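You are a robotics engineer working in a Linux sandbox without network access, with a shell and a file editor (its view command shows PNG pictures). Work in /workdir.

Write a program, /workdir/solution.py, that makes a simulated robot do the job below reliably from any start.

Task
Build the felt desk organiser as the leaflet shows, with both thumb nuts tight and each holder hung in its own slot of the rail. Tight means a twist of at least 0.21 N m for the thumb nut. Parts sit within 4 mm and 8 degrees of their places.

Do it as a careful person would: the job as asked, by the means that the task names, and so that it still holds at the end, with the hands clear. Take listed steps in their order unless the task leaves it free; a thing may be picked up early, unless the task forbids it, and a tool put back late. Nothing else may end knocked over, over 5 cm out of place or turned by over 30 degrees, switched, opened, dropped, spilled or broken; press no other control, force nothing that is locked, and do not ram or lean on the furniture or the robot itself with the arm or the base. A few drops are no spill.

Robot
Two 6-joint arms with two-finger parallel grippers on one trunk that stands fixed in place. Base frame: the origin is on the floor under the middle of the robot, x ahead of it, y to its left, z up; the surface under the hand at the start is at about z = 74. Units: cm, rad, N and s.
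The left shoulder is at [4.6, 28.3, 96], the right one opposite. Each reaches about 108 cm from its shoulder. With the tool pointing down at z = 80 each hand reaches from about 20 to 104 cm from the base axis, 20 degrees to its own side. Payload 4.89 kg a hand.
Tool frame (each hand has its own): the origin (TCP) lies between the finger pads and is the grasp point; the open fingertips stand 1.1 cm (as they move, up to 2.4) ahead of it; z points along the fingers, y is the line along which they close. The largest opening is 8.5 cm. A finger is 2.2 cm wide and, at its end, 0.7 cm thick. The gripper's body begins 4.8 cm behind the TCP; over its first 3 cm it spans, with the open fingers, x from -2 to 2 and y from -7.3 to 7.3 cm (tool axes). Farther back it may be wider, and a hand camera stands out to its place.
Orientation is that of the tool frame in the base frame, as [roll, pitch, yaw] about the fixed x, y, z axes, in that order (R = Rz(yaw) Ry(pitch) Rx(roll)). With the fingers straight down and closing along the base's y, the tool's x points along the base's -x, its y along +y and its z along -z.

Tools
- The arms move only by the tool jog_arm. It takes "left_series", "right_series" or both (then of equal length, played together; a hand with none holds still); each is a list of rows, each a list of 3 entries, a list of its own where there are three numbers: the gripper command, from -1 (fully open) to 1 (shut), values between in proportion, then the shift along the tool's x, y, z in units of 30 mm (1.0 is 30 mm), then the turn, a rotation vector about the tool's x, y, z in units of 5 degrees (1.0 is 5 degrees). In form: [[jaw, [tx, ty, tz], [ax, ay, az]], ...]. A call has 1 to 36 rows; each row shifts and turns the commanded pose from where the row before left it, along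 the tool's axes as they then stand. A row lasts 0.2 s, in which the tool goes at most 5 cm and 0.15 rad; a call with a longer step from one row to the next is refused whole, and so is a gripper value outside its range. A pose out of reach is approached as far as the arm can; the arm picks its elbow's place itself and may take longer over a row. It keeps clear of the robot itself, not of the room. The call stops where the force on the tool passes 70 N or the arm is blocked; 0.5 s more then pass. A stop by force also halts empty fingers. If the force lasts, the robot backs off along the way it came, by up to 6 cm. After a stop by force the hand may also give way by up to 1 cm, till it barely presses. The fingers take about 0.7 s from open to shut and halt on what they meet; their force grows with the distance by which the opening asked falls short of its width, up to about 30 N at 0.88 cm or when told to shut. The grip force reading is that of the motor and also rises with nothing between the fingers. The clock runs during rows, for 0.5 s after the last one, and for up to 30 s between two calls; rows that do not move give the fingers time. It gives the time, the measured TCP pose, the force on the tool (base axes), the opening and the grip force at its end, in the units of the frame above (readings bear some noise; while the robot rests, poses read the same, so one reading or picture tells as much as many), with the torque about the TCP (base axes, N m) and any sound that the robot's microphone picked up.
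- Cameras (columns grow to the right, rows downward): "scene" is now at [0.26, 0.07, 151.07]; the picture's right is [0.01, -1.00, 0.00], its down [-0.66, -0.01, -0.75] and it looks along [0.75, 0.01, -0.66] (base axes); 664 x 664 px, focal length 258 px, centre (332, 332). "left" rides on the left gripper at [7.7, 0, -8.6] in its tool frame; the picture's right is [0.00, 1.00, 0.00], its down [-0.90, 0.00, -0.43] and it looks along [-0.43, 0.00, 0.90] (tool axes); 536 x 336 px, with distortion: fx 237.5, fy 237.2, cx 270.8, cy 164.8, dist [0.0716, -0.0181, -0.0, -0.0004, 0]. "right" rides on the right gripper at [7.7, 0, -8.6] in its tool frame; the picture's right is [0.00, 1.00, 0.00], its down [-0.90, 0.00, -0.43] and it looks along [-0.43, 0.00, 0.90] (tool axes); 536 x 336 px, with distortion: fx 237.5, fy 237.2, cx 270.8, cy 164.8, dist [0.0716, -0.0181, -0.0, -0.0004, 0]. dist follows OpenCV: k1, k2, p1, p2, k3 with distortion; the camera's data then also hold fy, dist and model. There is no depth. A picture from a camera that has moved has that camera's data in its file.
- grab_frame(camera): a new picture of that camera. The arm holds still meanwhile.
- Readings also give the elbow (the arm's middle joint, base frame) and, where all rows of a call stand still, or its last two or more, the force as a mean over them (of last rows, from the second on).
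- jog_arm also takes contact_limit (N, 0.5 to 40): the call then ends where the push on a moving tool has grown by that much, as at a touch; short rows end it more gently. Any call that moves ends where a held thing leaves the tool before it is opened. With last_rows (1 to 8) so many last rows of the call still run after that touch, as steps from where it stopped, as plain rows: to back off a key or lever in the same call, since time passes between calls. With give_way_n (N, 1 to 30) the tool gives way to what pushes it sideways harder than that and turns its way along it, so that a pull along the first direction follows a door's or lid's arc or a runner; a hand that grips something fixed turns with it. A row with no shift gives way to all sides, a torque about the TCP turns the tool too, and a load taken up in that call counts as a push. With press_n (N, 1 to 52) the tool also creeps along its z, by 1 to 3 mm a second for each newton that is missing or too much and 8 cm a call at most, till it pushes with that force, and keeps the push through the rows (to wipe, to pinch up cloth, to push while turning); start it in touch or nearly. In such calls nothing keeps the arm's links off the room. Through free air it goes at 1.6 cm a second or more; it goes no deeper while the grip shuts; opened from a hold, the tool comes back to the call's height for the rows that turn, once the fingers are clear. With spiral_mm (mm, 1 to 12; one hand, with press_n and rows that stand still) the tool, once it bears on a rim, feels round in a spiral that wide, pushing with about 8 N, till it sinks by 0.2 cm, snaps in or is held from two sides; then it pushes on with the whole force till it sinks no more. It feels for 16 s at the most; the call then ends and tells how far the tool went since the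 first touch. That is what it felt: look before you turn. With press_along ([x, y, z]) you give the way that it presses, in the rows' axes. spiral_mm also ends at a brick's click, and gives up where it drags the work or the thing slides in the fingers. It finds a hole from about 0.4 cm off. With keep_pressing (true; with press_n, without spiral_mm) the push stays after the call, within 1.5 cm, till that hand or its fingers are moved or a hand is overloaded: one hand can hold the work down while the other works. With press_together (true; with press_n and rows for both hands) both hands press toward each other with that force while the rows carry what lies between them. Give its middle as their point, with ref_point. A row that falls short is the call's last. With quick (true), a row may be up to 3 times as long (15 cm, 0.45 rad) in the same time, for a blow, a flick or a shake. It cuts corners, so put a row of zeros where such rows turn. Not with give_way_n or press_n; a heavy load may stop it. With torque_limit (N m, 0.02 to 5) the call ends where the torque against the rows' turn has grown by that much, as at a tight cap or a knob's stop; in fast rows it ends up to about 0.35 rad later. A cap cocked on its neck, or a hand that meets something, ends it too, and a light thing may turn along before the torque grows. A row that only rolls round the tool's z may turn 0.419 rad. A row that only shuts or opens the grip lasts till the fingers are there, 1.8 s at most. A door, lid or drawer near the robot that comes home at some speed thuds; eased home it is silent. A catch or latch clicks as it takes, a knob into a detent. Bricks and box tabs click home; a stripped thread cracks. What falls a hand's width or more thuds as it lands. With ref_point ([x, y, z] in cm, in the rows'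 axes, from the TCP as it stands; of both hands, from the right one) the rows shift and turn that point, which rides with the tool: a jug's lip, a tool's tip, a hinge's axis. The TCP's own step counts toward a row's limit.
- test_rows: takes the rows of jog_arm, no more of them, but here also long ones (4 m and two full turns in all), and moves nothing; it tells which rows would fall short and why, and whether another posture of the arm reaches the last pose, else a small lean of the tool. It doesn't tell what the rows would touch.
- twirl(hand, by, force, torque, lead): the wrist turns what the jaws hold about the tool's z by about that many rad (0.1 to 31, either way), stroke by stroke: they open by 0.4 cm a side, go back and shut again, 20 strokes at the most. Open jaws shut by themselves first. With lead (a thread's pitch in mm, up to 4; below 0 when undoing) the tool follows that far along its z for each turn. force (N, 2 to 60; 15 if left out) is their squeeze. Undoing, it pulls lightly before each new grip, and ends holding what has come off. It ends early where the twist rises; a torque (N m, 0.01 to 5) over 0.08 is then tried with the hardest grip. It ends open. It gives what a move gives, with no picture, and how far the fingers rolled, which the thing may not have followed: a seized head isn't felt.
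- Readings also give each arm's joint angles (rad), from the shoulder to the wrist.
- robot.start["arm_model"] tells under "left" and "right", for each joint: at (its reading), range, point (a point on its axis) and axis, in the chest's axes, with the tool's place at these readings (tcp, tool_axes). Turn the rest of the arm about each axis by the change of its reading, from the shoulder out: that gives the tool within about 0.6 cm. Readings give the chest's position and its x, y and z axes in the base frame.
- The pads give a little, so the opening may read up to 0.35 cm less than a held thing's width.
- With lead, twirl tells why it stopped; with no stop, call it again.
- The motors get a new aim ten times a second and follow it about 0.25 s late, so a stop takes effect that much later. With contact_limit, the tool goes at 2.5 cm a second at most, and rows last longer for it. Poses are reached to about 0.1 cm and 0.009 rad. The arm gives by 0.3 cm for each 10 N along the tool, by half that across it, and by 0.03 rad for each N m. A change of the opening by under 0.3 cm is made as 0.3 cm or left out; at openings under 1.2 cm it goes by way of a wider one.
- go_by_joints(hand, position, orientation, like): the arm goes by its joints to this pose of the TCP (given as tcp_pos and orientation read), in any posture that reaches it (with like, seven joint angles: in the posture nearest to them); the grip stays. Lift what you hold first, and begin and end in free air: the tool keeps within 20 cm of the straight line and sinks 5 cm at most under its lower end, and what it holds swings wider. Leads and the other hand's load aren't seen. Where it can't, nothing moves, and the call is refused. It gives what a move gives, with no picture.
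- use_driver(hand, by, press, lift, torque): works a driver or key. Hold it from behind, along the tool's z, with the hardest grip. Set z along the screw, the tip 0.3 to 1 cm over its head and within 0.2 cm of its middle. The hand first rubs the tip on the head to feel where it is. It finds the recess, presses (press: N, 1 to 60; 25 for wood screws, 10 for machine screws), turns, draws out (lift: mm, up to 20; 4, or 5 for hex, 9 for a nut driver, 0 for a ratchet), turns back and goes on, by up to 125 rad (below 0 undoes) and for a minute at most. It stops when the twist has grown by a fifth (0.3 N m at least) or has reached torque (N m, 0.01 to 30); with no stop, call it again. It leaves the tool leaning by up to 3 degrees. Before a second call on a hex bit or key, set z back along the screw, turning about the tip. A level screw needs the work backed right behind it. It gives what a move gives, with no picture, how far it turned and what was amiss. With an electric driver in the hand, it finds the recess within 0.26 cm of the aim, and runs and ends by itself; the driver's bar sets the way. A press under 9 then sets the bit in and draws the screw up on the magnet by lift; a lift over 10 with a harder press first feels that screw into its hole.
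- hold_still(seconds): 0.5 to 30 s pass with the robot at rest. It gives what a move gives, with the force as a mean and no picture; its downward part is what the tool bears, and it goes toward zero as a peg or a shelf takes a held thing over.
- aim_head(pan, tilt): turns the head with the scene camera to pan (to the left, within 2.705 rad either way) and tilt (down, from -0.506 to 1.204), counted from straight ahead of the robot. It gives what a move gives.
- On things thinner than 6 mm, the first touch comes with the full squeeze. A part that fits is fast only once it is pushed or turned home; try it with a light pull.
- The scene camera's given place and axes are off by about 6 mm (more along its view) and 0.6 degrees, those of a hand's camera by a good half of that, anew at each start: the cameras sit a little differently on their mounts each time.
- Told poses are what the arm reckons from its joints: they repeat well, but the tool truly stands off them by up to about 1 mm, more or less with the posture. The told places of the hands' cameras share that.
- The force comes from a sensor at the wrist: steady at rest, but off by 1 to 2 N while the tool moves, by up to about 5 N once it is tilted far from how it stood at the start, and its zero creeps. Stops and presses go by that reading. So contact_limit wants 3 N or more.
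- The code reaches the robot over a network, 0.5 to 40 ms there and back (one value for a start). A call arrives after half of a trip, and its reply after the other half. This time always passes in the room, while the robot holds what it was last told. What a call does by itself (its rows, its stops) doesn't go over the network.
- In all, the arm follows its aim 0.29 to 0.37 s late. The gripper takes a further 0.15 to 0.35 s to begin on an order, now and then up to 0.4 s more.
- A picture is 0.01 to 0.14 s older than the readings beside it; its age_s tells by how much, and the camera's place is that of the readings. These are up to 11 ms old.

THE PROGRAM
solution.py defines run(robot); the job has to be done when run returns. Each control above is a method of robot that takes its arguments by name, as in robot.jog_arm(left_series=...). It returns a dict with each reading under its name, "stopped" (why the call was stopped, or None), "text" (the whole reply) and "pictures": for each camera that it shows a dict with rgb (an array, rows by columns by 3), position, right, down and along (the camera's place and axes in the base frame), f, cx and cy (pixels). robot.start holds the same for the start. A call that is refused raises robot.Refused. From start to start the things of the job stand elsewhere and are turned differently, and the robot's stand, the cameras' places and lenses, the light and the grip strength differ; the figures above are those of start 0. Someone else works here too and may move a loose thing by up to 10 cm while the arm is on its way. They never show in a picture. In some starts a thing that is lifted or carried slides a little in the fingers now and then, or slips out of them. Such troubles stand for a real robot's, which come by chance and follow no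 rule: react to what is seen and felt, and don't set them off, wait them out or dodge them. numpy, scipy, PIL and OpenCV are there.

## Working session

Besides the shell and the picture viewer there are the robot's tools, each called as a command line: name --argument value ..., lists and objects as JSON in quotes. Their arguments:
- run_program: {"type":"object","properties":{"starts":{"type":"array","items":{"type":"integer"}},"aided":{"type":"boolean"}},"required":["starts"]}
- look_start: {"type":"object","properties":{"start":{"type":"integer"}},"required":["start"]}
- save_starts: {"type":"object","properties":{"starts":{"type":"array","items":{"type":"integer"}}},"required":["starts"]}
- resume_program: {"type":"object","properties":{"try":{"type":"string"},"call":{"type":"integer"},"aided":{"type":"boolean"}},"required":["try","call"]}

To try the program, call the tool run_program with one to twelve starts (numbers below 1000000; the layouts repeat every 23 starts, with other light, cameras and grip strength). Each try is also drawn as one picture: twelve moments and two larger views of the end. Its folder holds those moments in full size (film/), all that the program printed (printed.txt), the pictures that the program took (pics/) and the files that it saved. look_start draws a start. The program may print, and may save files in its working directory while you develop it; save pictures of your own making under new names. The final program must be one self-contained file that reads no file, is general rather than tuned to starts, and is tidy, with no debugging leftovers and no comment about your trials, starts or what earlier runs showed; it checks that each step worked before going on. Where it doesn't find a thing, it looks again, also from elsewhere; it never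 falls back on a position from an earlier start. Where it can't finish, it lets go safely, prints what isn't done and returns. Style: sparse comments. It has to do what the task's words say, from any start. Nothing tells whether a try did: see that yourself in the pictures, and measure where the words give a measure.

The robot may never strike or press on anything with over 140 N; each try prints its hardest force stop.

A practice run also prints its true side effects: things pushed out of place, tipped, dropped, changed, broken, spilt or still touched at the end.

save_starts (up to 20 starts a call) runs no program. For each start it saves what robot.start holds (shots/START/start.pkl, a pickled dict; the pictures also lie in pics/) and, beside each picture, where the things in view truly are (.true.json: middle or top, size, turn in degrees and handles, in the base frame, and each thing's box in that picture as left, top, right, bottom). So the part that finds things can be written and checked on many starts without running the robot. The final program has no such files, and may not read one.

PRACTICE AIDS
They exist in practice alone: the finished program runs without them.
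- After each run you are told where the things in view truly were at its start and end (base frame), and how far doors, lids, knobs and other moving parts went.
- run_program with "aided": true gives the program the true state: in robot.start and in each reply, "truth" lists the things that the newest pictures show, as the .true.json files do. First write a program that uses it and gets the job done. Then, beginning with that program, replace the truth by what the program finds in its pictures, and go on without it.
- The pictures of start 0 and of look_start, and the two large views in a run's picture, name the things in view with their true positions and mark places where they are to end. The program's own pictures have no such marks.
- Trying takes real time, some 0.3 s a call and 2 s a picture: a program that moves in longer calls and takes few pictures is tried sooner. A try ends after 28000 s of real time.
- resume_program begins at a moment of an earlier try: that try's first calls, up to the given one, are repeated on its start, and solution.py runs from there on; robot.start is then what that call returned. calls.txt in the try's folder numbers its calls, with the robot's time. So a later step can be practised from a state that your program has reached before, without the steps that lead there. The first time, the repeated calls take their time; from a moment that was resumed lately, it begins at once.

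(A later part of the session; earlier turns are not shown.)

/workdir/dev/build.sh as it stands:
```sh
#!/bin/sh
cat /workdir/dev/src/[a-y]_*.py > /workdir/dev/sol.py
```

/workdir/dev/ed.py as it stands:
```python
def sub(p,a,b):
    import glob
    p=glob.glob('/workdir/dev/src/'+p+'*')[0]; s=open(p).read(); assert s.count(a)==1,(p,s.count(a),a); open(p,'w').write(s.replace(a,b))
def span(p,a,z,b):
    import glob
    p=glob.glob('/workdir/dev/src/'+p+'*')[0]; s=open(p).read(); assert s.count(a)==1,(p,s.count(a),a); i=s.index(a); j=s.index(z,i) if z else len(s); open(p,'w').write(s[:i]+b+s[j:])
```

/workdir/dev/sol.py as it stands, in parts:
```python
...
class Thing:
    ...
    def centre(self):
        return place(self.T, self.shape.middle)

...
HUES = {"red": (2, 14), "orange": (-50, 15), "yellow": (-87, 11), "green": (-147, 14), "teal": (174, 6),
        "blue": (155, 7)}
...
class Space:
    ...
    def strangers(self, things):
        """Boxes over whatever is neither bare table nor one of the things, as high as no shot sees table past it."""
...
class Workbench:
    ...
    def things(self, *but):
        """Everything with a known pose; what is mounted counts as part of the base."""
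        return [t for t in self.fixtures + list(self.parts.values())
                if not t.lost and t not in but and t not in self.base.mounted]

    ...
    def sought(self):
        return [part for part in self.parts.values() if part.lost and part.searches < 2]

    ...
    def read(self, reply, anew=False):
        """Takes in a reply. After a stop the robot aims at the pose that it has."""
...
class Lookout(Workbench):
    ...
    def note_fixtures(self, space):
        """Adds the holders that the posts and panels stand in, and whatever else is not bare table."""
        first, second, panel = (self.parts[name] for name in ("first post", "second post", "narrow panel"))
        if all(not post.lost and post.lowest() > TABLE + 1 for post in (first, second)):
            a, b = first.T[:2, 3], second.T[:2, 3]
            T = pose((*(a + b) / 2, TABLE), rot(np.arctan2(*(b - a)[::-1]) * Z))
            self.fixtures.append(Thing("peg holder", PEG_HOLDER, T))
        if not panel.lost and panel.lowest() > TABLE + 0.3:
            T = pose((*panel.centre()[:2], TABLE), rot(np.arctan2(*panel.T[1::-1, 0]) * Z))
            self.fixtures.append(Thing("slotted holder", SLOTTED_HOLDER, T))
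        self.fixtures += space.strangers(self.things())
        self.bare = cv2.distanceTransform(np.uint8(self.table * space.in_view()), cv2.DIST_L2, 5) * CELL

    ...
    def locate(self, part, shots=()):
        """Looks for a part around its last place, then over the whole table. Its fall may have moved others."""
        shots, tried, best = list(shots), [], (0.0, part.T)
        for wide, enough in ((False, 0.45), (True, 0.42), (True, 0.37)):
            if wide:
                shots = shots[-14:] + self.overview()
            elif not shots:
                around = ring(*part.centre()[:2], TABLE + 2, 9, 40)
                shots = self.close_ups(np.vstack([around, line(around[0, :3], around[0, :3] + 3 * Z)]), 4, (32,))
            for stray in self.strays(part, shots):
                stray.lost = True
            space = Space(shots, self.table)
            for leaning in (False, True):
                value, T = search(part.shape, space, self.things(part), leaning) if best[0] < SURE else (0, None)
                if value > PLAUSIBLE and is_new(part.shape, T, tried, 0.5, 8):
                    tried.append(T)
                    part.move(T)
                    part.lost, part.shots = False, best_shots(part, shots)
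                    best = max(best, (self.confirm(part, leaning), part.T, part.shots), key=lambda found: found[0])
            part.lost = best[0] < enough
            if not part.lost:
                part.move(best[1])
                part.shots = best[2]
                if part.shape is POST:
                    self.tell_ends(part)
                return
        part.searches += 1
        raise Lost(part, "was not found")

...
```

```bash
cd /workdir/dev; export OMP_NUM_THREADS=1 OPENBLAS_NUM_THREADS=1; python - <<'E'
from ed import *
sub('e_','''        self.fixtures += space.strangers(self.things())
''','''        span = np.array([0] + [part.centre()[1] for part in self.parts.values() if not part.lost])
        for stranger in space.strangers(self.things()):
            if not (self.sought() and span.min() - 6 < stranger.centre()[1] < span.max() + 6):
                self.fixtures.append(stranger)
''')
sub('e_','''"""Adds the holders that the posts and panels stand in, and whatever else is not bare table."""''','''"""Adds the holders that the posts and panels stand in, and whatever else cannot be a part that is sought."""''')
sub('e_','''for wide, enough in ((False, 0.45), (True, 0.42), (True, 0.37)):''','''for wide, enough in ((False, 0.45), (True, 0.42), (True, 0.31 if part.shape.colour in HUES else 0.37)):''')
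E
cd /workdir; sh dev/build.sh; awk 'length>120' dev/sol.py; python -m pyflakes dev/sol.py 2>/dev/null; cd dev; (timeout 300 python strang.py ../runs/040_start138 & timeout 300 python strang.py ../runs/040_start141 & wait)
```

```text
040_start138 0 [] POST [([89, -72], [92, -69, 4]), ([77, -72], [91, -59, 16])] PRE 
040_start141 3 [('rail', [102.0, 26.0, 76.0]), ('pen cup', [77.0, 6.0, 78.0]), ('marker pocket', [75.0, -15.0, 77.0])] POST [([77, -72], [92, -59, 18])] PRE [([77, -72], [92, -59, 18])]
```

```bash
cd /workdir; cat dev/src/d_motion.py
```

```text
# Moving

CAMERA = pose((7.69, 0, -8.62), np.array([[0, 1, 0], [-0.9028, 0, -0.4301], [-0.4301, 0, 0.9028]]).T)
TOP = Solids.boxes([(40, 140, -150, 150, TABLE - 10, TABLE)])
LINKS = np.array([[0, 0, 6, 4.2], [0, 0, 6, 4.2], [0, 0, 7, 4.4], [0, 0, 19.6, 5.2]])
REACH = 80.6
RISES = (0, 3, 6, 10, 15, 21, 28)
BULGES = [(0, 0, 0), (-10, 0, 0), (-20, 0, 0), (-12, 14, 0), (-12, -14, 0), (-32, 0, 0), (6, 0, 0)]


class Trouble(Exception):
    """A step did not work; it may be tried again."""


class NoWay(Trouble):
    """There is no clear path or no grasp."""


class Lost(Trouble):
    """A part is not where it was believed to be."""

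    def __init__(self, part, how):
        super().__init__(f"the {part.name} {how}")
        part.lost = True


class Arm:
    def __init__(self, name):
        self.name, self.side = name, 1 if name == "left" else -1
        self.shoulder = np.array([6.0, 42.0 * self.side, 96.0])
        self.home = pose((50, 42 * self.side, 110), DOWN)
        self.camera, self.width, self.asked = Camera(), 8.5, 8.5
        self.T = self.aim = self.load = self.free_load = self.part = self.hold = self.span = None
        self.shunned = []

    def joints(self, T):
        """The arm's plane (radial, normal), the middle wrist axis, and the wrist's root from the shoulder."""
        wrist = T[..., :3, 3] - 24.22 * T[..., :3, 2] - self.shoulder
        span = np.maximum(np.hypot(wrist[..., 0], wrist[..., 1]), 13.4)
        heading = np.arctan2(wrist[..., 1], wrist[..., 0]) + self.side * np.arcsin(13.36 / span)
        radial = np.stack([np.cos(heading), np.sin(heading), 0 * heading], -1)
        normal = np.cross(Z, radial)
        axis = np.cross(T[..., :3, 2], normal)
        return radial, normal, axis, wrist - 9.98 * unit(axis)

    def posture(self, T):
        """How far the arm is stretched, the roll of its last joint, and whether it can take the pose."""
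        radial, normal, axis, root = self.joints(T)
        stretch = np.hypot(dot(root, radial), root[..., 2])
        roll = np.arctan2(dot(T[..., :3, 1], axis), -dot(T[..., :3, 0], axis))
        lean = self.side * dot(T[..., :3, 2], normal)
        ok = (stretch < REACH) & (dot(root, radial) > 15) & (abs(roll) < 2.97) & (lean < 0.8) & (lean > -0.94)
        return stretch, roll, ok

    def links(self, T):
        radial, normal, axis, root = self.joints(T)
        axis, out = unit(axis), dot(root, radial)
        stretch = np.clip(np.hypot(out, root[..., 2]), 5, 81.6)
        rise = np.arctan2(root[..., 2], out) + np.arccos((42.5 ** 2 + stretch ** 2 - 39.2 ** 2) / (85 * stretch))
        elbow = 42.5 * (np.cos(rise)[..., None] * radial + np.sin(rise)[..., None] * Z) - 0.7 * self.side * normal
        end = root + 12.66 * self.side * normal
        parts = [(T[..., :3, 3] - 20 * T[..., :3, 2] - self.shoulder, T[..., :3, 2], axis),
                 (root + 4 * axis, axis, normal), (root + 7 * self.side * normal, normal, axis),
                 ((end + elbow) / 2, unit(end - elbow), normal)]
        return Solids(np.stack([pose(self.shoulder + p, np.stack([x, np.cross(z, x), z], -1))
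                                for p, z, x in parts], -3), LINKS)

    def solids(self, T=None, loaded=True):
        T = self.T if T is None else T
        solids = self.links(T) + hand_solids(self.width).at(T)
        return solids + self.part.shape.solids.at(T @ self.hold) if self.part and loaded else solids

    def grip(self, part, grasp, width):
        self.part, self.hold, self.span, part.shots = part, inv(grasp), width, []
        if width < 1:
            part.form = SQUEEZED.get(part.name, part.shape)

    def release(self):
        part, self.part = self.part, None
        if part:
            part.form = part.shape
        return part

    def is_home(self):
        return apart(self.T, self.home)[0] < 3

    def can_follow(self, path):
        _, roll, ok = self.posture(path)
        return ok[1:].all() and abs(np.diff(roll)).max() < 1

    def swing(self, A, B, long_way, bulge):
        """A path from A to B that turns about the vertical and keeps within reach."""
        x, y, z, w = Rotation.from_matrix(B[:3, :3] @ A[:3, :3].T).as_quat()
        yaw = (2 * np.arctan2(z, w) + np.pi) % (2 * np.pi) - np.pi
        yaw -= long_way * np.sign(yaw) * 2 * np.pi
        lean = rotvec(rot(-yaw * Z) @ B[:3, :3] @ A[:3, :3].T)
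        t = np.linspace(0, 1, 4 + int((apart(A, B)[0] + 2 * norm(bulge)) / 1.6 + 12 * (abs(yaw) + norm(lean))))[:, None]
        path = pose(A[:3, 3] * (1 - t) + B[:3, 3] * t + np.sin(np.pi * t) * bulge,
                    rot(t * yaw * Z) @ rot(t * lean) @ A[:3, :3])
        path[1:-1] = self.pulled_in(path[1:-1], max(REACH - 1.5, *self.posture(np.array([A, B]))[0]))
        return path

    def pulled_in(self, T, limit=REACH - 0.7):
        for _ in range(3):
            T = pose(-self.joints(T)[0] * np.maximum(self.posture(T)[0] - limit, 0)[..., None]) @ T
        return T

    def options(self, goal, hazard):
        """Shapes of a path as (margin, rise, fall, long way round, bulge): short ones that carry safely come first."""
        plain = np.array([(*heights, *bulge) for *heights, bulge in product(RISES, RISES, (0, 1), BULGES)])
        odd = np.c_[RNG.choice(RISES[:6], (1200, 2), p=(0.3, 0.25, 0.15, 0.1, 0.1, 0.1)), RNG.random(1200) < 0.2,
                    RNG.normal((0, 0, 2), (11, 12, 5), (1200, 3))]
        shapes = np.vstack([plain, odd])
        rise, fall, bulge = shapes[:, :1, None] * Z, shapes[:, 1:2, None] * Z, shapes[:, None, 3:]
        cost = shapes[:, :3] @ (1, 1, 25) + 1.2 * norm(shapes[:, 3:], axis=1)
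        if self.part:
            a, b = place(np.array([self.T, goal]) @ self.hold, self.part.shape.middle)
            t = np.linspace(0, 1, 16)[:, None]
            across = (a + rise) * (1 - t) + (b + fall) * t + np.sin(np.pi * t) * bulge
            cost += 15 * hazard(self.part, np.concatenate([a + rise * t[::3], across, b + fall * t[::-3]], 1))
        else:
            cost[len(plain):] += 200
        for i in np.argsort(np.r_[cost, cost + 90]):
            *heights, x, y, z = shapes[i % len(shapes)]
            yield 1.8 if i < len(shapes) else 0.8, *heights, np.array([x, y, z])

    def routes(self, goal, obstacles, hazard):
        """Clear paths to the goal as their legs: up, across and down."""
        start_gap, goal_gap = self.solids(np.array([self.T, goal])).gap(obstacles)
        known = {}

        def upright(T, rise, gap):
            if (id(T), rise) not in known:
                path = straight(T, self.pulled_in(pose(rise * Z) @ T) if rise else T)
                clear = self.can_follow(path) and self.solids(path).gap(obstacles).min() > min(gap - 0.12, 0.8)
                known[id(T), rise] = path if clear or not rise else None
            return known[id(T), rise]

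        for margin, first, last, long_way, bulge in self.options(goal, hazard):
            up, down = upright(self.T, first, start_gap), upright(goal, last, goal_gap)
            if up is None or down is None:
                continue
            path = self.swing(up[-1], down[-1], long_way, bulge)
            steps = np.arange(len(path))
            needed = np.minimum(margin, np.minimum(start_gap - 0.05 + 0.3 * steps + first,
                                                   goal_gap - 0.05 + 0.3 * steps[::-1] + last))
            clear = ((self.solids(path[::n]).gap(obstacles) > needed[::n]).all() for n in (5, 1))
            if self.can_follow(path) and all(clear):
                yield [leg for leg, wanted in ((up, first), (path, True), (down[::-1], last)) if wanted]

    def rows(self, poses):
        steps = inv(poses[:-1]) @ poses[1:]
        return [[1 - self.asked / 4.25, (T[:3, 3] / 3).tolist(), (np.degrees(rotvec(T)) / 5).tolist()] for T in steps]


def timed(start, legs, pace):
    """A pose for each row along the legs, each leg eased at both ends; pace is in cm a row."""
    poses = [start[None]]
    for leg in legs:
        leg = np.concatenate([poses[-1][-1:], leg[1:]])
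        distance, angle = apart(leg[:-1], leg[1:])
        done = np.r_[0, np.cumsum(np.maximum(distance / pace, angle / min(7.5, 2.5 * pace)) + 1e-6)]
        t = np.linspace(0, 1, int(1.4 * done[-1]) + 2)[1:]
        at = np.interp((t - 0.4 * np.sin(2 * np.pi * t) / (2 * np.pi)) * done[-1], done, np.arange(len(leg)))
        i = np.minimum(at.astype(int), len(leg) - 2)
        poses.append(between(leg[i], leg[i + 1], at - i))
    return np.concatenate(poses)


class Workbench:
    """The robot and what it believes about the things on the table."""

    def __init__(self, robot):
        self.robot = robot
        self.left, self.right = self.arms = Arm("left"), Arm("right")
        self.parts = {name: Thing(name, shape) for name, shape in SHAPES.items()}
        self.base = self.parts["base"]
        self.fixtures, self.table, self.bare, self.misses = [], None, None, 0
        self.unknown = Solids.boxes([(58, 135, -150, 150, TABLE, TABLE + 20)])
        self.read(robot.start, True)

    def other(self, arm):
        return self.right if arm is self.left else self.left

    def free_arms(self):
        return [arm for arm in self.arms if not arm.part]

    def things(self, *but):
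        """Everything with a known pose; what is mounted counts as part of the base."""
        return [t for t in self.fixtures + list(self.parts.values())
                if not t.lost and t not in but and t not in self.base.mounted]

    def holder(self, part):
        return next((arm for arm in self.arms if arm.part is part), None)

    def sought(self):
        return [part for part in self.parts.values() if part.lost and part.searches < 2]

    def haze(self):
        """The space just over the table in which the parts that are sought may lie."""
        spots = [part.centre() for part in self.sought() if part.T is not None]
        return Solids.boxes([(x - 13, x + 13, y - 13, y + 13, TABLE, TABLE + 6) for x, y, _ in spots])

    def obstacles(self, arm):
        frame = [self.base] if self.base.lost and self.base.T is not None else []
        haze = self.haze() if arm.solids().gap(self.haze()) > 0.8 else NOTHING
        things = solids_of(self.things(arm.part) + frame)
        return TOP + self.unknown + haze + things + self.other(arm).solids(loaded=False)

    def room(self, points):
        """How far points are from the table's edge."""
        cells = np.clip(((points[..., :2] - CORNER[:2]) / CELL).round().astype(int), 0, CELLS[:2] - 1)
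        return self.bare[cells[..., 0], cells[..., 1]]

    def hazard(self, part, paths):
        """The length of each path, weighted by how easily the part would leave the table if it fell there."""
        room = np.minimum(self.room(paths), 100 - paths[..., 0])
        scatter = 1.5 + (0.45 if part.shape is NUT else 0.25) * np.maximum(paths[..., 2] - TABLE, 0)
        chance = 0.02 + np.exp(-room / scatter)
        return dot(norm(np.diff(paths, axis=-2), axis=-1), chance[..., 1:] + chance[..., :-1]) / 2

    def read(self, reply, anew=False):
        """Takes in a reply. After a stop the robot aims at the pose that it has."""
        for arm in self.arms:
            R = Rotation.from_euler("xyz", reply[arm.name + "_orientation"]).as_matrix()
            arm.T, arm.width = pose(reply[arm.name + "_tcp_pos"], R), reply[arm.name + "_opening"]
            arm.load = np.r_[reply[arm.name + "_ft_force"], reply[arm.name + "_moment"]]
            if anew or reply["stopped"]:
                arm.aim = arm.T
            if arm.part:
                arm.part.T = arm.T @ arm.hold
        for arm in self.arms:
            if arm.part and arm.width < arm.asked + 0.07:
                raise Lost(arm.release(), f"slipped out of the {arm.name} hand")
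        return reply

    def jog(self, paths, **limits):
        """Moves one or both arms by the steps between poses, and tells why they were stopped."""
        for i in range(0, max(map(len, paths.values())) - 1, 36):
            pieces = {arm: path[i:i + 37] for arm, path in paths.items()}
            reply = self.robot.jog_arm(**{arm.name + "_series": arm.rows(p) for arm, p in pieces.items()}, **limits)
            for arm, piece in pieces.items():
                arm.aim = arm.aim @ inv(piece[0]) @ piece[-1]
            if self.read(reply)["stopped"]:
                return reply["stopped"]
            for arm in paths:
                distance, angle = apart(arm.aim, arm.T)
                if distance > 1.5 or angle > 5:
                    orientation = Rotation.from_matrix(arm.T[:3, :3]).as_euler("xyz")
                    self.read(self.robot.go_by_joints(hand=arm.name, position=arm.T[:3, 3].tolist(),
                                                      orientation=orientation.tolist()), True)
                    return "it fell short"
        return None

    def glide(self, arm, goal, pace=1.5, **limits):
        return self.jog({arm: timed(arm.T, [straight(arm.T, goal)], pace)}, **limits)

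    def feel(self, arm):
        """The steady force and moment on the hand."""
        self.read(self.robot.hold_still(seconds=1.0))
        return arm.load

    def jaws(self, arm, width):
        arm.asked = float(np.clip(width, 0, 8.5))
        self.jog({arm: np.array([arm.T, arm.T])})

    def find_way(self, arm, goal, tries):
        """A path that is clear of the things and that the robot says it can follow, or None."""
        for legs in islice(arm.routes(goal, self.obstacles(arm), self.hazard), tries):
            path = timed(arm.aim, legs, 3.2 if arm.part else 4.4)
            rows = arm.rows(path[np.linspace(0, len(path) - 1, min(len(path), 37)).astype(int)])
            if "fall short" not in self.robot.test_rows(**{arm.name + "_series": rows})["text"]:
                return path
        return None

    def travel(self, arm, goal, insist=True):
        distance, angle = apart(arm.T, goal)
        if distance < 0.5 and angle < 1.5:
            return
        other, path = self.other(arm), self.find_way(arm, goal, 25 if insist else 4)
        for idle in (other, arm):
            if path is None and insist and not idle.part and goal is not idle.home and not idle.is_home():
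                with suppress(NoWay):
                    self.travel(idle, idle.home, goal is not arm.home)
                path = self.find_way(arm, goal, 25)
        stopped = "it has no clear way" if path is None else self.jog({arm: path})
        if stopped:
            arm.shunned += [goal] * insist
            raise NoWay(f"the {arm.name} arm did not get there: {stopped}")

    def withdraw(self, arm):
        self.travel(arm, arm.home)

    def make_room(self, arm):
        if not self.other(arm).part:
            self.withdraw(self.other(arm))
```

```bash
cd /workdir; cp dev/sol.py solution.py; cp dev/sol.py dev/final_041.py; rm -rf dev/src_2330; cp -r dev/src dev/src_2330; python -c "import ast;ast.parse(open('solution.py').read())"; wc -l solution.py; grep -n "open(\|pickle\|debug\|truth" solution.py
```

```text
2346 solution.py
```

run_program --starts '[148,149,150,151,152,153,154,155,156,157,159,161]'

```text
start 148: the program ran to its end; ended at 1549 s after 672 calls; force stops 0; side effects: none; picture: runs/041_start148/film.png
truly, at the start (base frame, cm): organiser base middle [94.3, -8.3, 83.0], turned 65.0 degrees; grooved post middle [89.7, -31.2, 83.4], turned -88.0 degrees; grooved post middle [90.0, -37.7, 83.4], turned -88.0 degrees; wide felt panel middle [85.5, 31.4, 78.4], turned -9.0 degrees; narrow felt panel middle [84.8, 27.0, 77.3], turned -9.0 degrees; slotted rail middle [83.3, 17.1, 75.2], turned -176.0 degrees; top bar middle [89.3, 15.3, 74.5], turned -175.0 degrees; pen cup middle [75.2, -30.7, 77.7], turned 131.0 degrees; clip dish middle [73.5, 7.8, 75.6], turned -91.0 degrees; marker pocket middle [70.1, 0.9, 76.7], turned -174.0 degrees; cable hook middle [75.5, -11.1, 76.5], turned 37.0 degrees;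 thumb nut middle [72.9, -20.9, 74.8], turned -84.0 degrees; thumb nut middle [87.7, -47.2, 74.8], turned -143.0 degrees; slotted holder middle [84.8, 27.0, 75.1], turned -99.0 degrees; peg holder middle [89.8, -34.3, 76.0], turned -88.0 degrees
truly, at the end (base frame, cm): organiser base middle [74.9, -8.2, 83.0], turned 89.0 degrees; grooved post middle [72.8, -23.2, 82.5], turned 90.0 degrees; grooved post middle [73.4, 7.0, 82.5], turned -91.0 degrees; wide felt panel middle [73.0, -8.1, 79.0], turned -91.0 degrees; narrow felt panel middle [73.1, -8.1, 87.4], turned -91.0 degrees; slotted rail middle [73.5, -8.1, 83.6], turned 89.0 degrees; top bar middle [73.1, -8.1, 90.7], turned 89.0 degrees; pen cup middle [75.7, -18.3, 81.2], turned 89.0 degrees; clip dish middle [75.9, -11.6, 83.4], turned 89.0 degrees; marker pocket middle [75.4, -4.8, 82.3], turned 89.0 degrees; cable hook middle [75.8, 2.0, 82.5], turned 89.0 degrees; thumb nut middle [73.4, 7.3, 92.0], turned -157.0 degrees; thumb nut middle [72.8, -23.7, 92.0], turned -45.0 degrees
The organiser is built.

start 149: the program ran to its end; ended at 1913 s after 930 calls; force stops 0; side effects: none; picture: runs/041_start149/film.png
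truly, at the start (base frame, cm): organiser base middle [101.3, -3.3, 83.0], turned 98.0 degrees; grooved post middle [82.9, -28.4, 83.4], turned -107.0 degrees; grooved post middle [81.0, -34.6, 83.4], turned -107.0 degrees; wide felt panel middle [90.3, 37.2, 78.4], turned 2.0 degrees; narrow felt panel middle [90.5, 32.7, 77.3], turned 2.0 degrees; slotted rail middle [90.7, 27.9, 76.0], turned 2.0 degrees; top bar middle [87.8, 23.1, 74.5], turned 0.0 degrees; pen cup middle [81.7, 5.5, 77.7], turned -23.0 degrees; clip dish middle [73.4, 8.9, 75.6], turned -23.0 degrees; marker pocket middle [81.8, -4.5, 76.7], turned 130.0 degrees; cable hook middle [76.2, -13.3, 76.5], turned 93.0 degrees; thumb nut middle [90.0, -7.5, 74.8], turned -85.0 degrees; thumb nut middle [84.4, -11.3, 74.8], turned -112.0 degrees; peg holder middle [82.0, -31.4, 76.0], turned -107.0 degrees; slotted holder middle [90.5, 32.7, 75.1], turned -88.0 degrees
truly, at the end (base frame, cm): organiser base middle [74.7, -1.3, 83.0], turned 90.0 degrees; grooved post middle [72.8, -16.4, 82.5], turned 89.0 degrees; grooved post middle [73.0, 13.8, 82.5], turned -92.0 degrees; wide felt panel middle [72.9, -1.3, 78.9], turned 90.0 degrees; narrow felt panel middle [72.9, -1.4, 87.3], turned -90.0 degrees; slotted rail middle [73.3, -1.3, 83.6], turned 90.0 degrees; top bar middle [72.9, -1.3, 90.7], turned 90.0 degrees; pen cup middle [75.7, -11.6, 81.2], turned 90.0 degrees; clip dish middle [75.8, -4.7, 83.3], turned 90.0 degrees; marker pocket middle [75.1, 2.0, 82.2], turned 90.0 degrees; cable hook middle [75.5, 8.8, 82.5], turned 90.0 degrees; thumb nut middle [73.0, 14.2, 92.0], turned 179.0 degrees; thumb nut middle [72.8, -16.8, 92.0], turned -98.0 degrees
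the pen cup was not gripped as planned
the pen cup was not gripped as planned
the marker pocket slipped out of the left hand
the first nut slipped out of the right hand
sliding the base: stopped in row 17 (left hand): the held thing left the tool; the commanded pose is now the measured one
the first post slipped out of the right hand
the rail slipped out of the left hand
the clip dish slipped out of the right hand
The organiser is built.

start 150: the program ran to its end; ended at 1319 s after 577 calls; force stops 0; side effects: none; picture: runs/041_start150/film.png
truly, at the start (base frame, cm): organiser base middle [88.7, 7.7, 83.0], turned -88.0 degrees; grooved post middle [74.9, -4.3, 83.4], turned -95.0 degrees; grooved post middle [74.4, -10.8, 83.4], turned -95.0 degrees; wide felt panel middle [82.6, 46.7, 78.4], turned 4.0 degrees; narrow felt panel middle [83.0, 42.2, 77.3], turned 4.0 degrees; slotted rail middle [83.3, 37.3, 76.0], turned 4.0 degrees; top bar middle [65.7, 13.3, 74.5], turned 90.0 degrees; pen cup middle [73.5, 5.0, 77.7], turned -19.0 degrees; clip dish middle [77.8, 23.0, 75.6], turned 12.0 degrees; marker pocket middle [73.5, 12.8, 76.7], turned 93.0 degrees; cable hook middle [69.3, -17.5, 76.5], turned 6.0 degrees; thumb nut middle [102.2, -13.2, 74.8], turned 62.0 degrees; thumb nut middle [93.3, -19.8, 74.8], turned -124.0 degrees; peg holder middle [74.6, -7.4, 76.0], turned -95.0 degrees; slotted holder middle [83.0, 42.2, 75.1], turned -86.0 degrees
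truly, at the end (base frame, cm): organiser base middle [85.1, 7.6, 83.0], turned -92.0 degrees; grooved post middle [87.4, 22.6, 82.5], turned -92.0 degrees; grooved post middle [86.5, -7.6, 82.5], turned 88.0 degrees; wide felt panel middle [86.9, 7.4, 79.0], turned 88.0 degrees; narrow felt panel middle [86.9, 7.4, 87.5], turned 88.0 degrees; slotted rail middle [86.5, 7.5, 83.8], turned -92.0 degrees; top bar middle [86.9, 7.5, 90.7], turned 88.0 degrees; pen cup middle [84.4, 17.8, 81.3], turned -92.0 degrees; clip dish middle [84.1, 11.0, 83.5], turned -92.0 degrees; marker pocket middle [84.6, 4.2, 82.4], turned -92.0 degrees; cable hook middle [84.1, -2.6, 82.6], turned -92.0 degrees; thumb nut middle [87.4, 23.0, 92.0], turned -94.0 degrees; thumb nut middle [86.5, -8.0, 92.0], turned -172.0 degrees; spear finial middle [70.5, -54.5, 75.5], turned 180.0 degrees
The organiser is built.

start 151: the program ran to its end; ended at 1392 s after 634 calls; force stops 0; side effects: none; picture: runs/041_start151/film.png
truly, at the start (base frame, cm): organiser base middle [92.5, -5.6, 83.0], turned -88.0 degrees; grooved post middle [93.5, -32.9, 83.4], turned -93.0 degrees; grooved post middle [93.1, -39.4, 83.4], turned -93.0 degrees; wide felt panel middle [84.6, 31.3, 78.4], turned 2.0 degrees; narrow felt panel middle [84.8, 26.8, 77.3], turned 2.0 degrees; slotted rail middle [85.0, 21.9, 76.0], turned 2.0 degrees; top bar middle [80.0, 16.0, 74.5], turned -1.0 degrees; pen cup middle [82.2, -42.1, 77.7], turned -19.0 degrees; clip dish middle [68.3, -0.7, 75.6], turned -20.0 degrees; marker pocket middle [78.9, -5.3, 76.7], turned 152.0 degrees; cable hook middle [78.3, -21.9, 76.5], turned 100.0 degrees; thumb nut middle [65.1, -40.6, 74.8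], turned -101.0 degrees; thumb nut middle [73.3, -28.4, 74.8], turned 37.0 degrees; slotted holder middle [84.8, 26.8, 75.1], turned -88.0 degrees
truly, at the end (base frame, cm): organiser base middle [74.1, -5.4, 83.0], turned -92.0 degrees; grooved post middle [76.4, 9.6, 82.5], turned -91.0 degrees; grooved post middle [75.5, -20.6, 82.5], turned 88.0 degrees; wide felt panel middle [76.0, -5.5, 79.0], turned 88.0 degrees; narrow felt panel middle [75.9, -5.5, 87.4], turned 88.0 degrees; slotted rail middle [75.6, -5.5, 83.6], turned -92.0 degrees; top bar middle [75.9, -5.5, 90.7], turned 88.0 degrees; pen cup middle [73.4, 4.7, 81.2], turned -92.0 degrees; clip dish middle [73.1, -2.1, 83.4], turned -92.0 degrees; marker pocket middle [73.6, -8.9, 82.3], turned -92.0 degrees; cable hook middle [73.1, -15.6, 82.5], turned -92.0 degrees; thumb nut middle [76.4, 10.0, 92.0], turned -126.0 degrees; thumb nut middle [75.5, -21.0, 92.0], turned -95.0 degrees
the second nut was not where the fingers came down
The organiser is built.

start 152: the program ran to its end; ended at 1485 s after 664 calls; force stops 0; side effects: none; picture: runs/041_start152/film.png
truly, at the start (base frame, cm): organiser base middle [90.6, -2.5, 83.0], turned -93.0 degrees; grooved post middle [86.3, -27.4, 83.4], turned -104.0 degrees; grooved post middle [84.8, -33.7, 83.4], turned -104.0 degrees; wide felt panel middle [81.1, 35.0, 78.4], turned 1.0 degrees; narrow felt panel middle [81.2, 30.5, 77.3], turned 1.0 degrees; slotted rail middle [81.3, 25.6, 76.0], turned 1.0 degrees; top bar middle [80.0, 21.1, 74.5], turned 1.0 degrees; pen cup middle [72.7, 13.2, 77.7], turned 140.0 degrees; clip dish middle [79.5, 1.5, 75.6], turned 90.0 degrees; marker pocket middle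 [71.8, -25.4, 76.7], turned 6.0 degrees; cable hook middle [72.2, -6.0, 76.5], turned -108.0 degrees; thumb nut middle [96.3, -26.6, 74.8], turned -81.0 degrees; thumb nut middle [76.9, -34.1, 74.8], turned -87.0 degrees; slotted holder middle [81.2, 30.5, 75.1], turned -89.0 degrees; peg holder middle [85.6, -30.4, 76.0], turned -104.0 degrees
truly, at the end (base frame, cm): organiser base middle [76.1, -2.6, 83.0], turned -89.0 degrees; grooved post middle [78.1, -17.6, 82.5], turned 89.0 degrees; grooved post middle [77.8, 12.6, 82.5], turned -89.0 degrees; wide felt panel middle [78.0, -2.6, 79.0], turned 91.0 degrees; narrow felt panel middle [77.9, -2.6, 87.3], turned 91.0 degrees; slotted rail middle [77.6, -2.5, 83.6], turned -89.0 degrees; top bar middle [78.0, -2.5, 90.7], turned 91.0 degrees; pen cup middle [75.0, 7.5, 81.2], turned -89.0 degrees; clip dish middle [75.0, 0.7, 83.4], turned -89.0 degrees; marker pocket middle [75.8, -5.9, 82.3], turned -89.0 degrees; cable hook middle [75.6, -12.8, 82.5], turned -89.0 degrees; thumb nut middle [77.7, 13.0, 92.0], turned 102.0 degrees; thumb nut middle [78.1, -18.0, 92.0], turned -117.0 degrees
the second post slipped out of the right hand
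the right arm did not get there: it has no clear way
The organiser is built.

start 153: the program ran to its end; ended at 1292 s after 577 calls; force stops 0; side effects: none; picture: runs/041_start153/film.png
truly, at the start (base frame, cm): organiser base middle [88.2, -6.2, 83.0], turned -86.0 degrees; grooved post middle [94.3, -27.9, 83.4], turned -92.0 degrees; grooved post middle [94.0, -34.4, 83.4], turned -92.0 degrees; wide felt panel middle [89.1, 31.6, 78.4], turned 0.0 degrees; narrow felt panel middle [89.0, 27.1, 77.3], turned 0.0 degrees; slotted rail middle [89.0, 22.2, 76.0], turned 0.0 degrees; top bar middle [90.1, 14.8, 74.5], turned 1.0 degrees; pen cup middle [72.6, -40.4, 77.7], turned 90.0 degrees; clip dish middle [71.7, -2.0, 75.6], turned -161.0 degrees; marker pocket middle [74.3, -27.2, 76.7], turned 76.0 degrees; cable hook middle [100.9, -17.0, 76.5], turned -52.0 degrees; thumb nut middle [81.8, -35.0, 74.8], turned -13.0 degrees; thumb nut middle [74.4, -18.6, 74.8], turned 118.0 degrees; slotted holder middle [89.0, 27.1, 75.1], turned -90.0 degrees
truly, at the end (base frame, cm): organiser base middle [73.5, -6.3, 83.0], turned -89.0 degrees; grooved post middle [75.2, 8.9, 82.5], turned -90.0 degrees; grooved post middle [75.4, -21.4, 82.5], turned 90.0 degrees; wide felt panel middle [75.3, -6.3, 79.0], turned 90.0 degrees; narrow felt panel middle [75.3, -6.3, 87.4], turned 91.0 degrees; slotted rail middle [74.9, -6.3, 83.7], turned -89.0 degrees; top bar middle [75.3, -6.3, 90.7], turned 91.0 degrees; pen cup middle [72.3, 3.9, 81.2], turned -89.0 degrees; clip dish middle [72.4, -2.9, 83.4], turned -89.0 degrees; marker pocket middle [73.1, -9.7, 82.3], turned -89.0 degrees; cable hook middle [72.8, -16.5, 82.5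], turned -89.0 degrees; thumb nut middle [75.1, 9.2, 92.0], turned 128.0 degrees; thumb nut middle [75.4, -21.8, 92.0], turned 128.0 degrees
The organiser is built.

start 154: the program ran to its end; ended at 1476 s after 676 calls; force stops 0; side effects: none; picture: runs/041_start154/film.png
truly, at the start (base frame, cm): organiser base middle [85.7, -10.0, 83.0], turned 92.0 degrees; grooved post middle [86.4, -35.2, 83.4], turned -57.0 degrees; grooved post middle [90.0, -40.6, 83.4], turned -57.0 degrees; wide felt panel middle [85.9, 25.4, 78.4], turned 3.0 degrees; narrow felt panel middle [86.1, 20.9, 77.3], turned 3.0 degrees; slotted rail middle [86.4, 16.0, 76.0], turned 3.0 degrees; top bar middle [82.0, 10.3, 74.5], turned 0.0 degrees; pen cup middle [73.5, -42.1, 77.7], turned 61.0 degrees; clip dish middle [73.1, -12.2, 75.6], turned 91.0 degrees; marker pocket middle [70.0, -1.6, 76.7], turned 19.0 degrees; cable hook middle [72.2, -21.5, 76.5], turned -49.0 degrees; thumb nut middle [82.1, -53.6, 74.8], turned 150.0 degrees; thumb nut middle [66.0, -23.9, 74.8], turned 180.0 degrees; peg holder middle [88.1, -37.8, 76.0], turned -57.0 degrees; slotted holder middle [86.1, 20.9, 75.1], turned -87.0 degrees
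truly, at the end (base frame, cm): organiser base middle [73.5, -12.0, 83.0], turned 95.0 degrees; grooved post middle [73.0, -27.2, 82.5], turned 96.0 degrees; grooved post middle [70.3, 3.0, 82.5], turned -85.0 degrees; wide felt panel middle [71.6, -12.1, 79.0], turned -85.0 degrees; narrow felt panel middle [71.7, -12.1, 87.3], turned 95.0 degrees; slotted rail middle [72.0, -12.0, 83.6], turned 95.0 degrees; top bar middle [71.7, -12.1, 90.7], turned 95.0 degrees; pen cup middle [75.4, -21.9, 81.2], turned 95.0 degrees; clip dish middle [74.9, -15.2, 83.4], turned 95.0 degrees; marker pocket middle [73.6, -8.5, 82.3], turned 95.0 degrees; cable hook middle [73.3, -1.8, 82.5], turned 95.0 degrees; thumb nut middle [70.3, 3.3, 92.0], turned 73.0 degrees; thumb nut middle [73.1, -27.6, 92.0], turned 130.0 degrees
the cable hook slipped out of the right hand
the cable hook slipped out of the right hand
The organiser is built.

start 155: the program ran to its end; ended at 1492 s after 670 calls; force stops 0; side effects: none; picture: runs/041_start155/film.png
truly, at the start (base frame, cm): organiser base middle [87.7, -11.0, 83.0], turned -90.0 degrees; grooved post middle [85.7, -39.1, 83.4], turned -77.0 degrees; grooved post middle [87.1, -45.5, 83.4], turned -77.0 degrees; wide felt panel middle [84.8, 26.2, 78.4], turned -4.0 degrees; narrow felt panel middle [84.5, 21.7, 77.3], turned -4.0 degrees; slotted rail middle [84.1, 16.9, 76.0], turned -4.0 degrees; top bar middle [84.7, 11.3, 74.5], turned 3.0 degrees; pen cup middle [71.0, -19.9, 77.7], turned 52.0 degrees; clip dish middle [68.5, -5.2, 75.6], turned 106.0 degrees; marker pocket middle [98.4, -3.7, 76.7], turned -25.0 degrees; cable hook middle [78.8, -0.4, 76.5], turned -102.0 degrees;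 thumb nut middle [102.9, -48.5, 74.8], turned -42.0 degrees; thumb nut middle [70.5, -28.6, 74.8], turned -17.0 degrees; slotted holder middle [84.5, 21.7, 75.1], turned -94.0 degrees; peg holder middle [86.4, -42.1, 76.0], turned -77.0 degrees
truly, at the end (base frame, cm): organiser base middle [70.1, -11.0, 83.0], turned -90.0 degrees; grooved post middle [71.9, -26.1, 82.5], turned 90.0 degrees; grooved post middle [71.9, 4.1, 82.5], turned -90.0 degrees; wide felt panel middle [71.9, -11.1, 79.0], turned -90.0 degrees; narrow felt panel middle [71.8, -11.0, 87.4], turned 90.0 degrees; slotted rail middle [71.5, -11.0, 83.6], turned -90.0 degrees; top bar middle [71.9, -10.9, 90.7], turned -90.0 degrees; pen cup middle [69.0, -0.9, 81.2], turned -90.0 degrees; clip dish middle [69.0, -7.6, 83.4], turned -90.0 degrees; marker pocket middle [69.7, -14.4, 82.3], turned -90.0 degrees; cable hook middle [69.3, -21.2, 82.5], turned -90.0 degrees; thumb nut middle [71.9, -26.5, 92.0], turned -86.0 degrees; thumb nut middle [71.9, 4.5, 92.0], turned 5.0 degrees
the first nut was not where the fingers came down
The organiser is built.

start 156: the program ran to its end; ended at 878 s after 588 calls; force stops 0; side effects: none; picture: runs/041_start156/film.png
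truly, at the start (base frame, cm): organiser base middle [87.3, -10.5, 83.0], turned -94.0 degrees; grooved post middle [96.8, -36.7, 83.4], turned -54.0 degrees; grooved post middle [100.6, -42.0, 83.4], turned -54.0 degrees; wide felt panel middle [87.8, 24.1, 78.4], turned -3.0 degrees; narrow felt panel middle [87.6, 19.6, 77.3], turned -3.0 degrees; slotted rail middle [87.4, 14.7, 76.0], turned -3.0 degrees; top bar middle [82.0, 10.3, 74.5], turned 0.0 degrees; pen cup middle [65.0, -14.1, 77.7], turned -179.0 degrees; clip dish middle [68.7, -3.4, 75.6], turned -81.0 degrees; marker pocket middle [73.1, -14.7, 76.7], turned -10.0 degrees; cable hook middle [66.2, -38.0, 76.5], turned -104.0 degrees; thumb nut middle [74.2, -21.6, 74.8], turned 90.0 degrees; thumb nut middle [68.7, -21.0, 74.8], turned 134.0 degrees; slotted holder middle [87.6, 19.6, 75.1], turned -93.0 degrees
truly, at the end (base frame, cm): organiser base middle [81.5, -10.6, 83.0], turned -71.0 degrees; grooved post middle [88.1, -24.2, 82.5], turned 109.0 degrees; grooved post middle [78.3, 4.4, 82.5], turned -71.0 degrees; wide felt panel middle [83.2, -9.9, 79.1], turned -71.0 degrees; narrow felt panel middle [83.2, -10.0, 87.6], turned -71.0 degrees; slotted rail middle [82.8, -10.1, 83.9], turned -71.0 degrees; top bar middle [81.7, -5.6, 91.8], turned -71.0 degrees; pen cup middle [65.0, -14.1, 77.7], turned -179.0 degrees; clip dish middle [68.7, -3.4, 75.6], turned -81.0 degrees; marker pocket middle [73.1, -14.7, 76.7], turned -10.0 degrees; cable hook middle [66.2, -38.0, 76.5], turned -104.0 degrees; thumb nut middle [74.2, -21.6, 74.8], turned 90.0 degrees; thumb nut middle [68.7, -21.0, 74.8], turned 134.0 degrees
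the top bar did not go in
the top bar did not go in
the top bar did not go in
the top bar did not go in
the top bar did not go in
the top bar did not go in
the top bar did not go in
the top bar did not go in
the top bar did not go in
the top bar did not go down
Not done: top bar, first nut, second nut, cable hook, marker pocket, clip dish, pen cup

start 157: the program ran to its end; ended at 1432 s after 619 calls; force stops 0; side effects: none; picture: runs/041_start157/film.png
truly, at the start (base frame, cm): organiser base middle [93.9, -10.8, 83.0], turned -90.0 degrees; grooved post middle [94.0, -35.7, 83.4], turned -66.0 degrees; grooved post middle [96.6, -41.6, 83.4], turned -66.0 degrees; wide felt panel middle [77.2, 26.1, 78.4], turned 9.0 degrees; narrow felt panel middle [78.0, 21.6, 77.3], turned 9.0 degrees; slotted rail middle [78.8, 16.8, 76.0], turned 9.0 degrees; top bar middle [82.8, 9.9, 74.5], turned 1.0 degrees; pen cup middle [83.5, -54.8, 77.7], turned -34.0 degrees; clip dish middle [68.3, -25.1, 75.6], turned 75.0 degrees; marker pocket middle [70.1, -5.2, 76.7], turned 122.0 degrees; cable hook middle [72.2, -14.4, 76.5], turned -126.0 degrees; thumb nut middle [68.2, -35.8, 74.8], turned -58.0 degrees; thumb nut middle [65.5, -11.8, 74.8], turned 109.0 degrees; slotted holder middle [78.0, 21.6, 75.1], turned -81.0 degrees; peg holder middle [95.2, -38.5, 76.0], turned -66.0 degrees
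truly, at the end (base frame, cm): organiser base middle [69.4, -13.0, 83.0], turned -90.0 degrees; grooved post middle [71.3, -28.0, 82.5], turned 89.0 degrees; grooved post middle [71.1, 2.1, 82.5], turned -90.0 degrees; wide felt panel middle [71.2, -12.9, 79.0], turned 90.0 degrees; narrow felt panel middle [71.2, -13.0, 87.3], turned 90.0 degrees; slotted rail middle [70.8, -12.9, 83.6], turned -90.0 degrees; top bar middle [71.2, -12.9, 90.7], turned -90.0 degrees; pen cup middle [68.3, -2.9, 81.2], turned -90.0 degrees; clip dish middle [68.3, -9.6, 83.4], turned -90.0 degrees; marker pocket middle [69.0, -16.3, 82.3], turned -90.0 degrees; cable hook middle [68.7, -23.1, 82.5], turned -90.0 degrees; thumb nut middle [71.1, 2.5, 92.0], turned 0.0 degrees; thumb nut middle [71.2, -28.5, 92.0], turned 86.0 degrees
The organiser is built.

start 159: the program ran to its end; ended at 1845 s after 930 calls; force stops 0; side effects: none; picture: runs/041_start159/film.png
truly, at the start (base frame, cm): organiser base middle [94.0, -7.3, 83.0], turned -73.0 degrees; grooved post middle [75.6, -30.7, 83.4], turned -82.0 degrees; grooved post middle [76.5, -37.1, 83.4], turned -82.0 degrees; wide felt panel middle [85.8, 29.1, 78.4], turned -2.0 degrees; narrow felt panel middle [85.7, 24.6, 77.3], turned -2.0 degrees; slotted rail middle [76.8, 32.5, 75.2], turned 2.0 degrees; top bar middle [82.0, 15.3, 74.5], turned 0.0 degrees; pen cup middle [76.2, -21.4, 77.7], turned 116.0 degrees; clip dish middle [68.2, 5.4, 75.6], turned 26.0 degrees; marker pocket middle [77.4, -1.7, 76.7], turned 135.0 degrees; cable hook middle [93.0, -41.1, 76.5], turned -82.0 degrees; thumb nut middle [69.0, -21.5, 74.8], turned -42.0 degrees; thumb nut middle [79.2, -11.4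, 74.8], turned -171.0 degrees; peg holder middle [76.0, -33.7, 76.0], turned -82.0 degrees; slotted holder middle [85.7, 24.6, 75.1], turned -92.0 degrees
truly, at the end (base frame, cm): organiser base middle [77.2, -5.2, 83.0], turned -61.0 degrees; grooved post middle [71.6, 8.9, 82.5], turned -61.0 degrees; grooved post middle [86.1, -17.6, 82.5], turned 119.0 degrees; wide felt panel middle [78.8, -4.3, 79.0], turned 119.0 degrees; narrow felt panel middle [78.8, -4.3, 87.4], turned -61.0 degrees; slotted rail middle [78.5, -4.6, 83.7], turned 119.0 degrees; top bar middle [78.9, -4.4, 90.7], turned 119.0 degrees; pen cup middle [71.4, 3.3, 81.3], turned -61.0 degrees; clip dish middle [74.6, -2.7, 83.4], turned -61.0 degrees; marker pocket middle [78.5, -8.4, 82.3], turned -61.0 degrees; cable hook middle [81.5, -14.5, 82.6], turned -61.0 degrees; thumb nut middle [71.4, 9.3, 92.0], turned -156.0 degrees; thumb nut middle [86.3, -17.9, 92.0], turned 32.0 degrees; peg holder middle [76.0, -33.7, 76.0], turned -82.0 degrees
the clip dish was not where the fingers came down
the rail slipped out of the left hand
the rail did not go down
the rail is not yet in its place
the rail is not where it was
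the rail is not where it was
the top bar slipped out of the left hand
the top bar slipped out of the left hand
The organiser is built.

start 161: the program ran to its end; ended at 1901 s after 737 calls; force stops 0; side effects: none; picture: runs/041_start161/film.png
truly, at the start (base frame, cm): organiser base middle [88.2, -3.3, 83.0], turned -99.0 degrees; grooved post middle [94.9, -28.8, 83.4], turned -97.0 degrees; grooved post middle [94.1, -35.3, 83.4], turned -97.0 degrees; wide felt panel middle [87.8, 37.0, 78.4], turned 3.0 degrees; narrow felt panel middle [88.0, 32.6, 77.3], turned 3.0 degrees; slotted rail middle [88.2, 27.7, 76.0], turned 3.0 degrees; top bar middle [78.8, 20.4, 74.5], turned 0.0 degrees; pen cup middle [77.5, -34.7, 77.7], turned -103.0 degrees; clip dish middle [70.0, 12.1, 75.6], turned 168.0 degrees; marker pocket middle [67.9, -16.9, 76.7], turned 174.0 degrees; cable hook middle [69.3, 3.2, 76.5], turned -14.0 degrees; thumb nut middle [63.9, -31.2, 74.8], turned 176.0 degrees; thumb nut middle [73.2, -5.2, 74.8], turned 82.0 degrees; slotted holder middle [88.0, 32.6, 75.1], turned -87.0 degrees
truly, at the end (base frame, cm): organiser base middle [78.8, -4.1, 83.0], turned -95.0 degrees; grooved post middle [81.9, 10.8, 82.5], turned -95.0 degrees; grooved post middle [79.2, -19.3, 82.5], turned 85.0 degrees; wide felt panel middle [80.6, -4.2, 79.0], turned -95.0 degrees; narrow felt panel middle [80.5, -4.2, 87.5], turned -95.0 degrees; slotted rail middle [80.2, -4.2, 83.7], turned -95.0 degrees; top bar middle [80.6, -4.2, 90.7], turned 85.0 degrees; pen cup middle [78.6, 6.1, 81.3], turned -95.0 degrees; clip dish middle [78.0, -0.7, 83.5], turned -95.0 degrees; marker pocket middle [78.1, -7.4, 82.4],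 turned -95.0 degrees; cable hook middle [77.1, -14.1, 82.6], turned -95.0 degrees; thumb nut middle [79.2, -19.7, 92.0], turned 119.0 degrees; thumb nut middle [82.0, 11.2, 92.0], turned 94.0 degrees
the first post is not yet in its place
the narrow panel is not yet in its place
the first nut was not where the fingers came down
the second nut slipped out of the right hand
the marker pocket slipped out of the left hand
The organiser is built.
```

View /workdir/runs/041_start156/film.png

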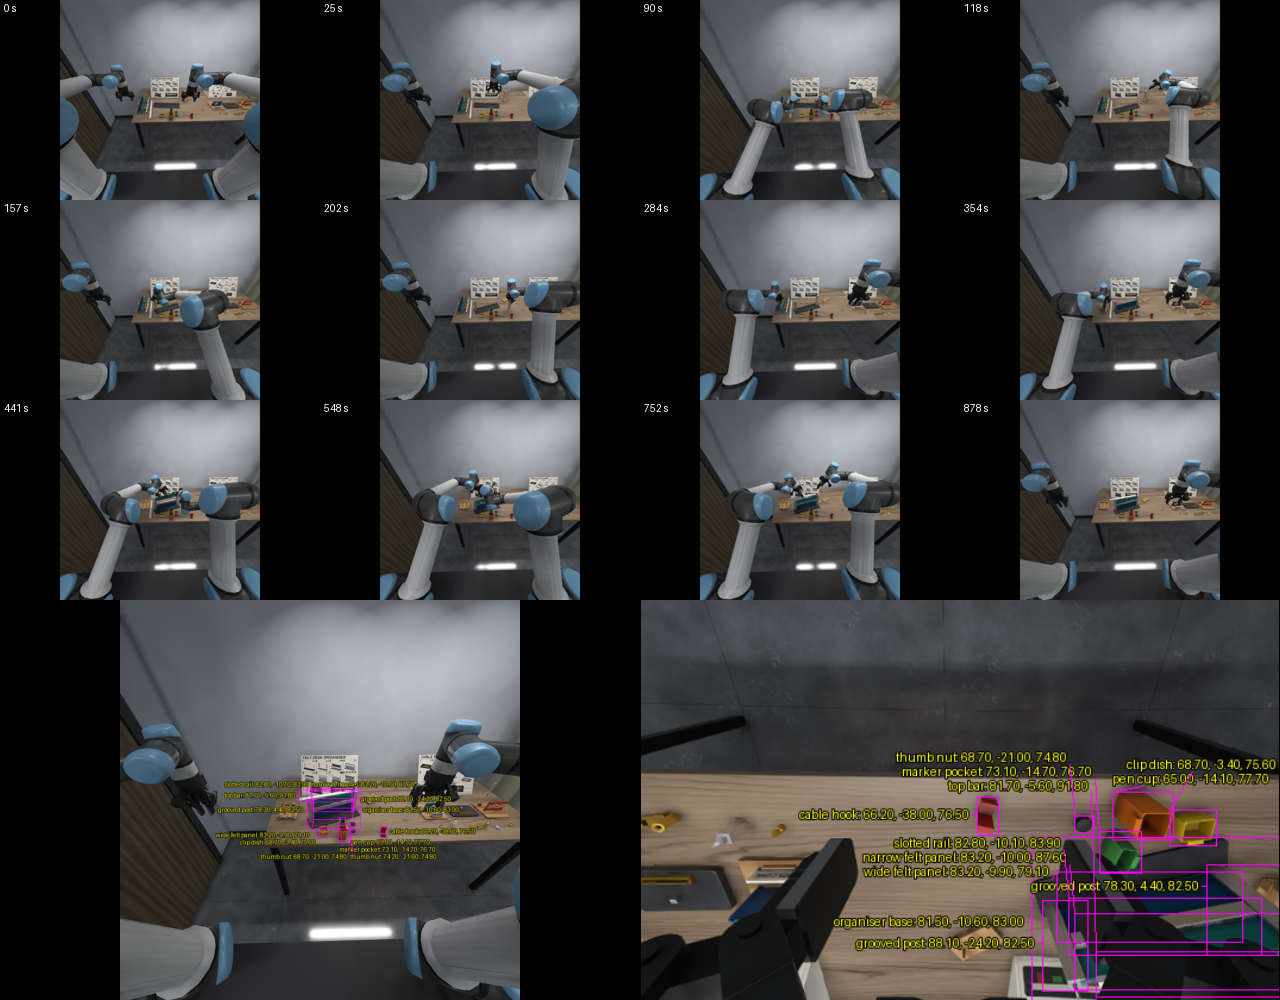

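```bash
cd /workdir; ls runs/041_start156 | head; ls runs/041_start156/pics | wc -l; sed -n '1,3p' runs/041_start156/calls.txt | cut -c1-300; grep -c . runs/041_start156/calls.txt; cat dev/dbg.sh; cat tools/lg.sh
```

```text
calls.txt
film
film.png
pics
printed.txt
solution.py
252
1 0.1 s test_rows
2 1.9 s jog_arm
3 1.9 s test_rows
588
#!/bin/sh
# dbg.sh [state.pkl] : development build into solution.py
sh /workdir/dev/build.sh; cat /workdir/dev/sol.py /workdir/dev/z_debug.py > /workdir/solution.py
[ -n "$1" ] && sed -i "s|^RESUME = None|RESUME = '/workdir/runs/$1'|" /workdir/solution.py
python -m py_compile /workdir/solution.py
#!/bin/sh
# lg.sh run from to [grep]
awk -v a=$2 -v b=$3 '{n=($1=="#")?$2:$1; if (n+0>=a && n+0<=b || $1=="TWIRL" && p) {print; p=1} else p=0}' /workdir/runs/$1/log.txt | sed 's/<module>\///; s/stopped in row/row/; s/(left hand)//; s/(right hand)//; s/: the force on the tool changed by as much as was asked.*/ limit/; s/, /,/g; s/close_ups\///' | grep -E "${4:-.}" | grep -v "look_from\|withdraw" | cut -c1-230
```

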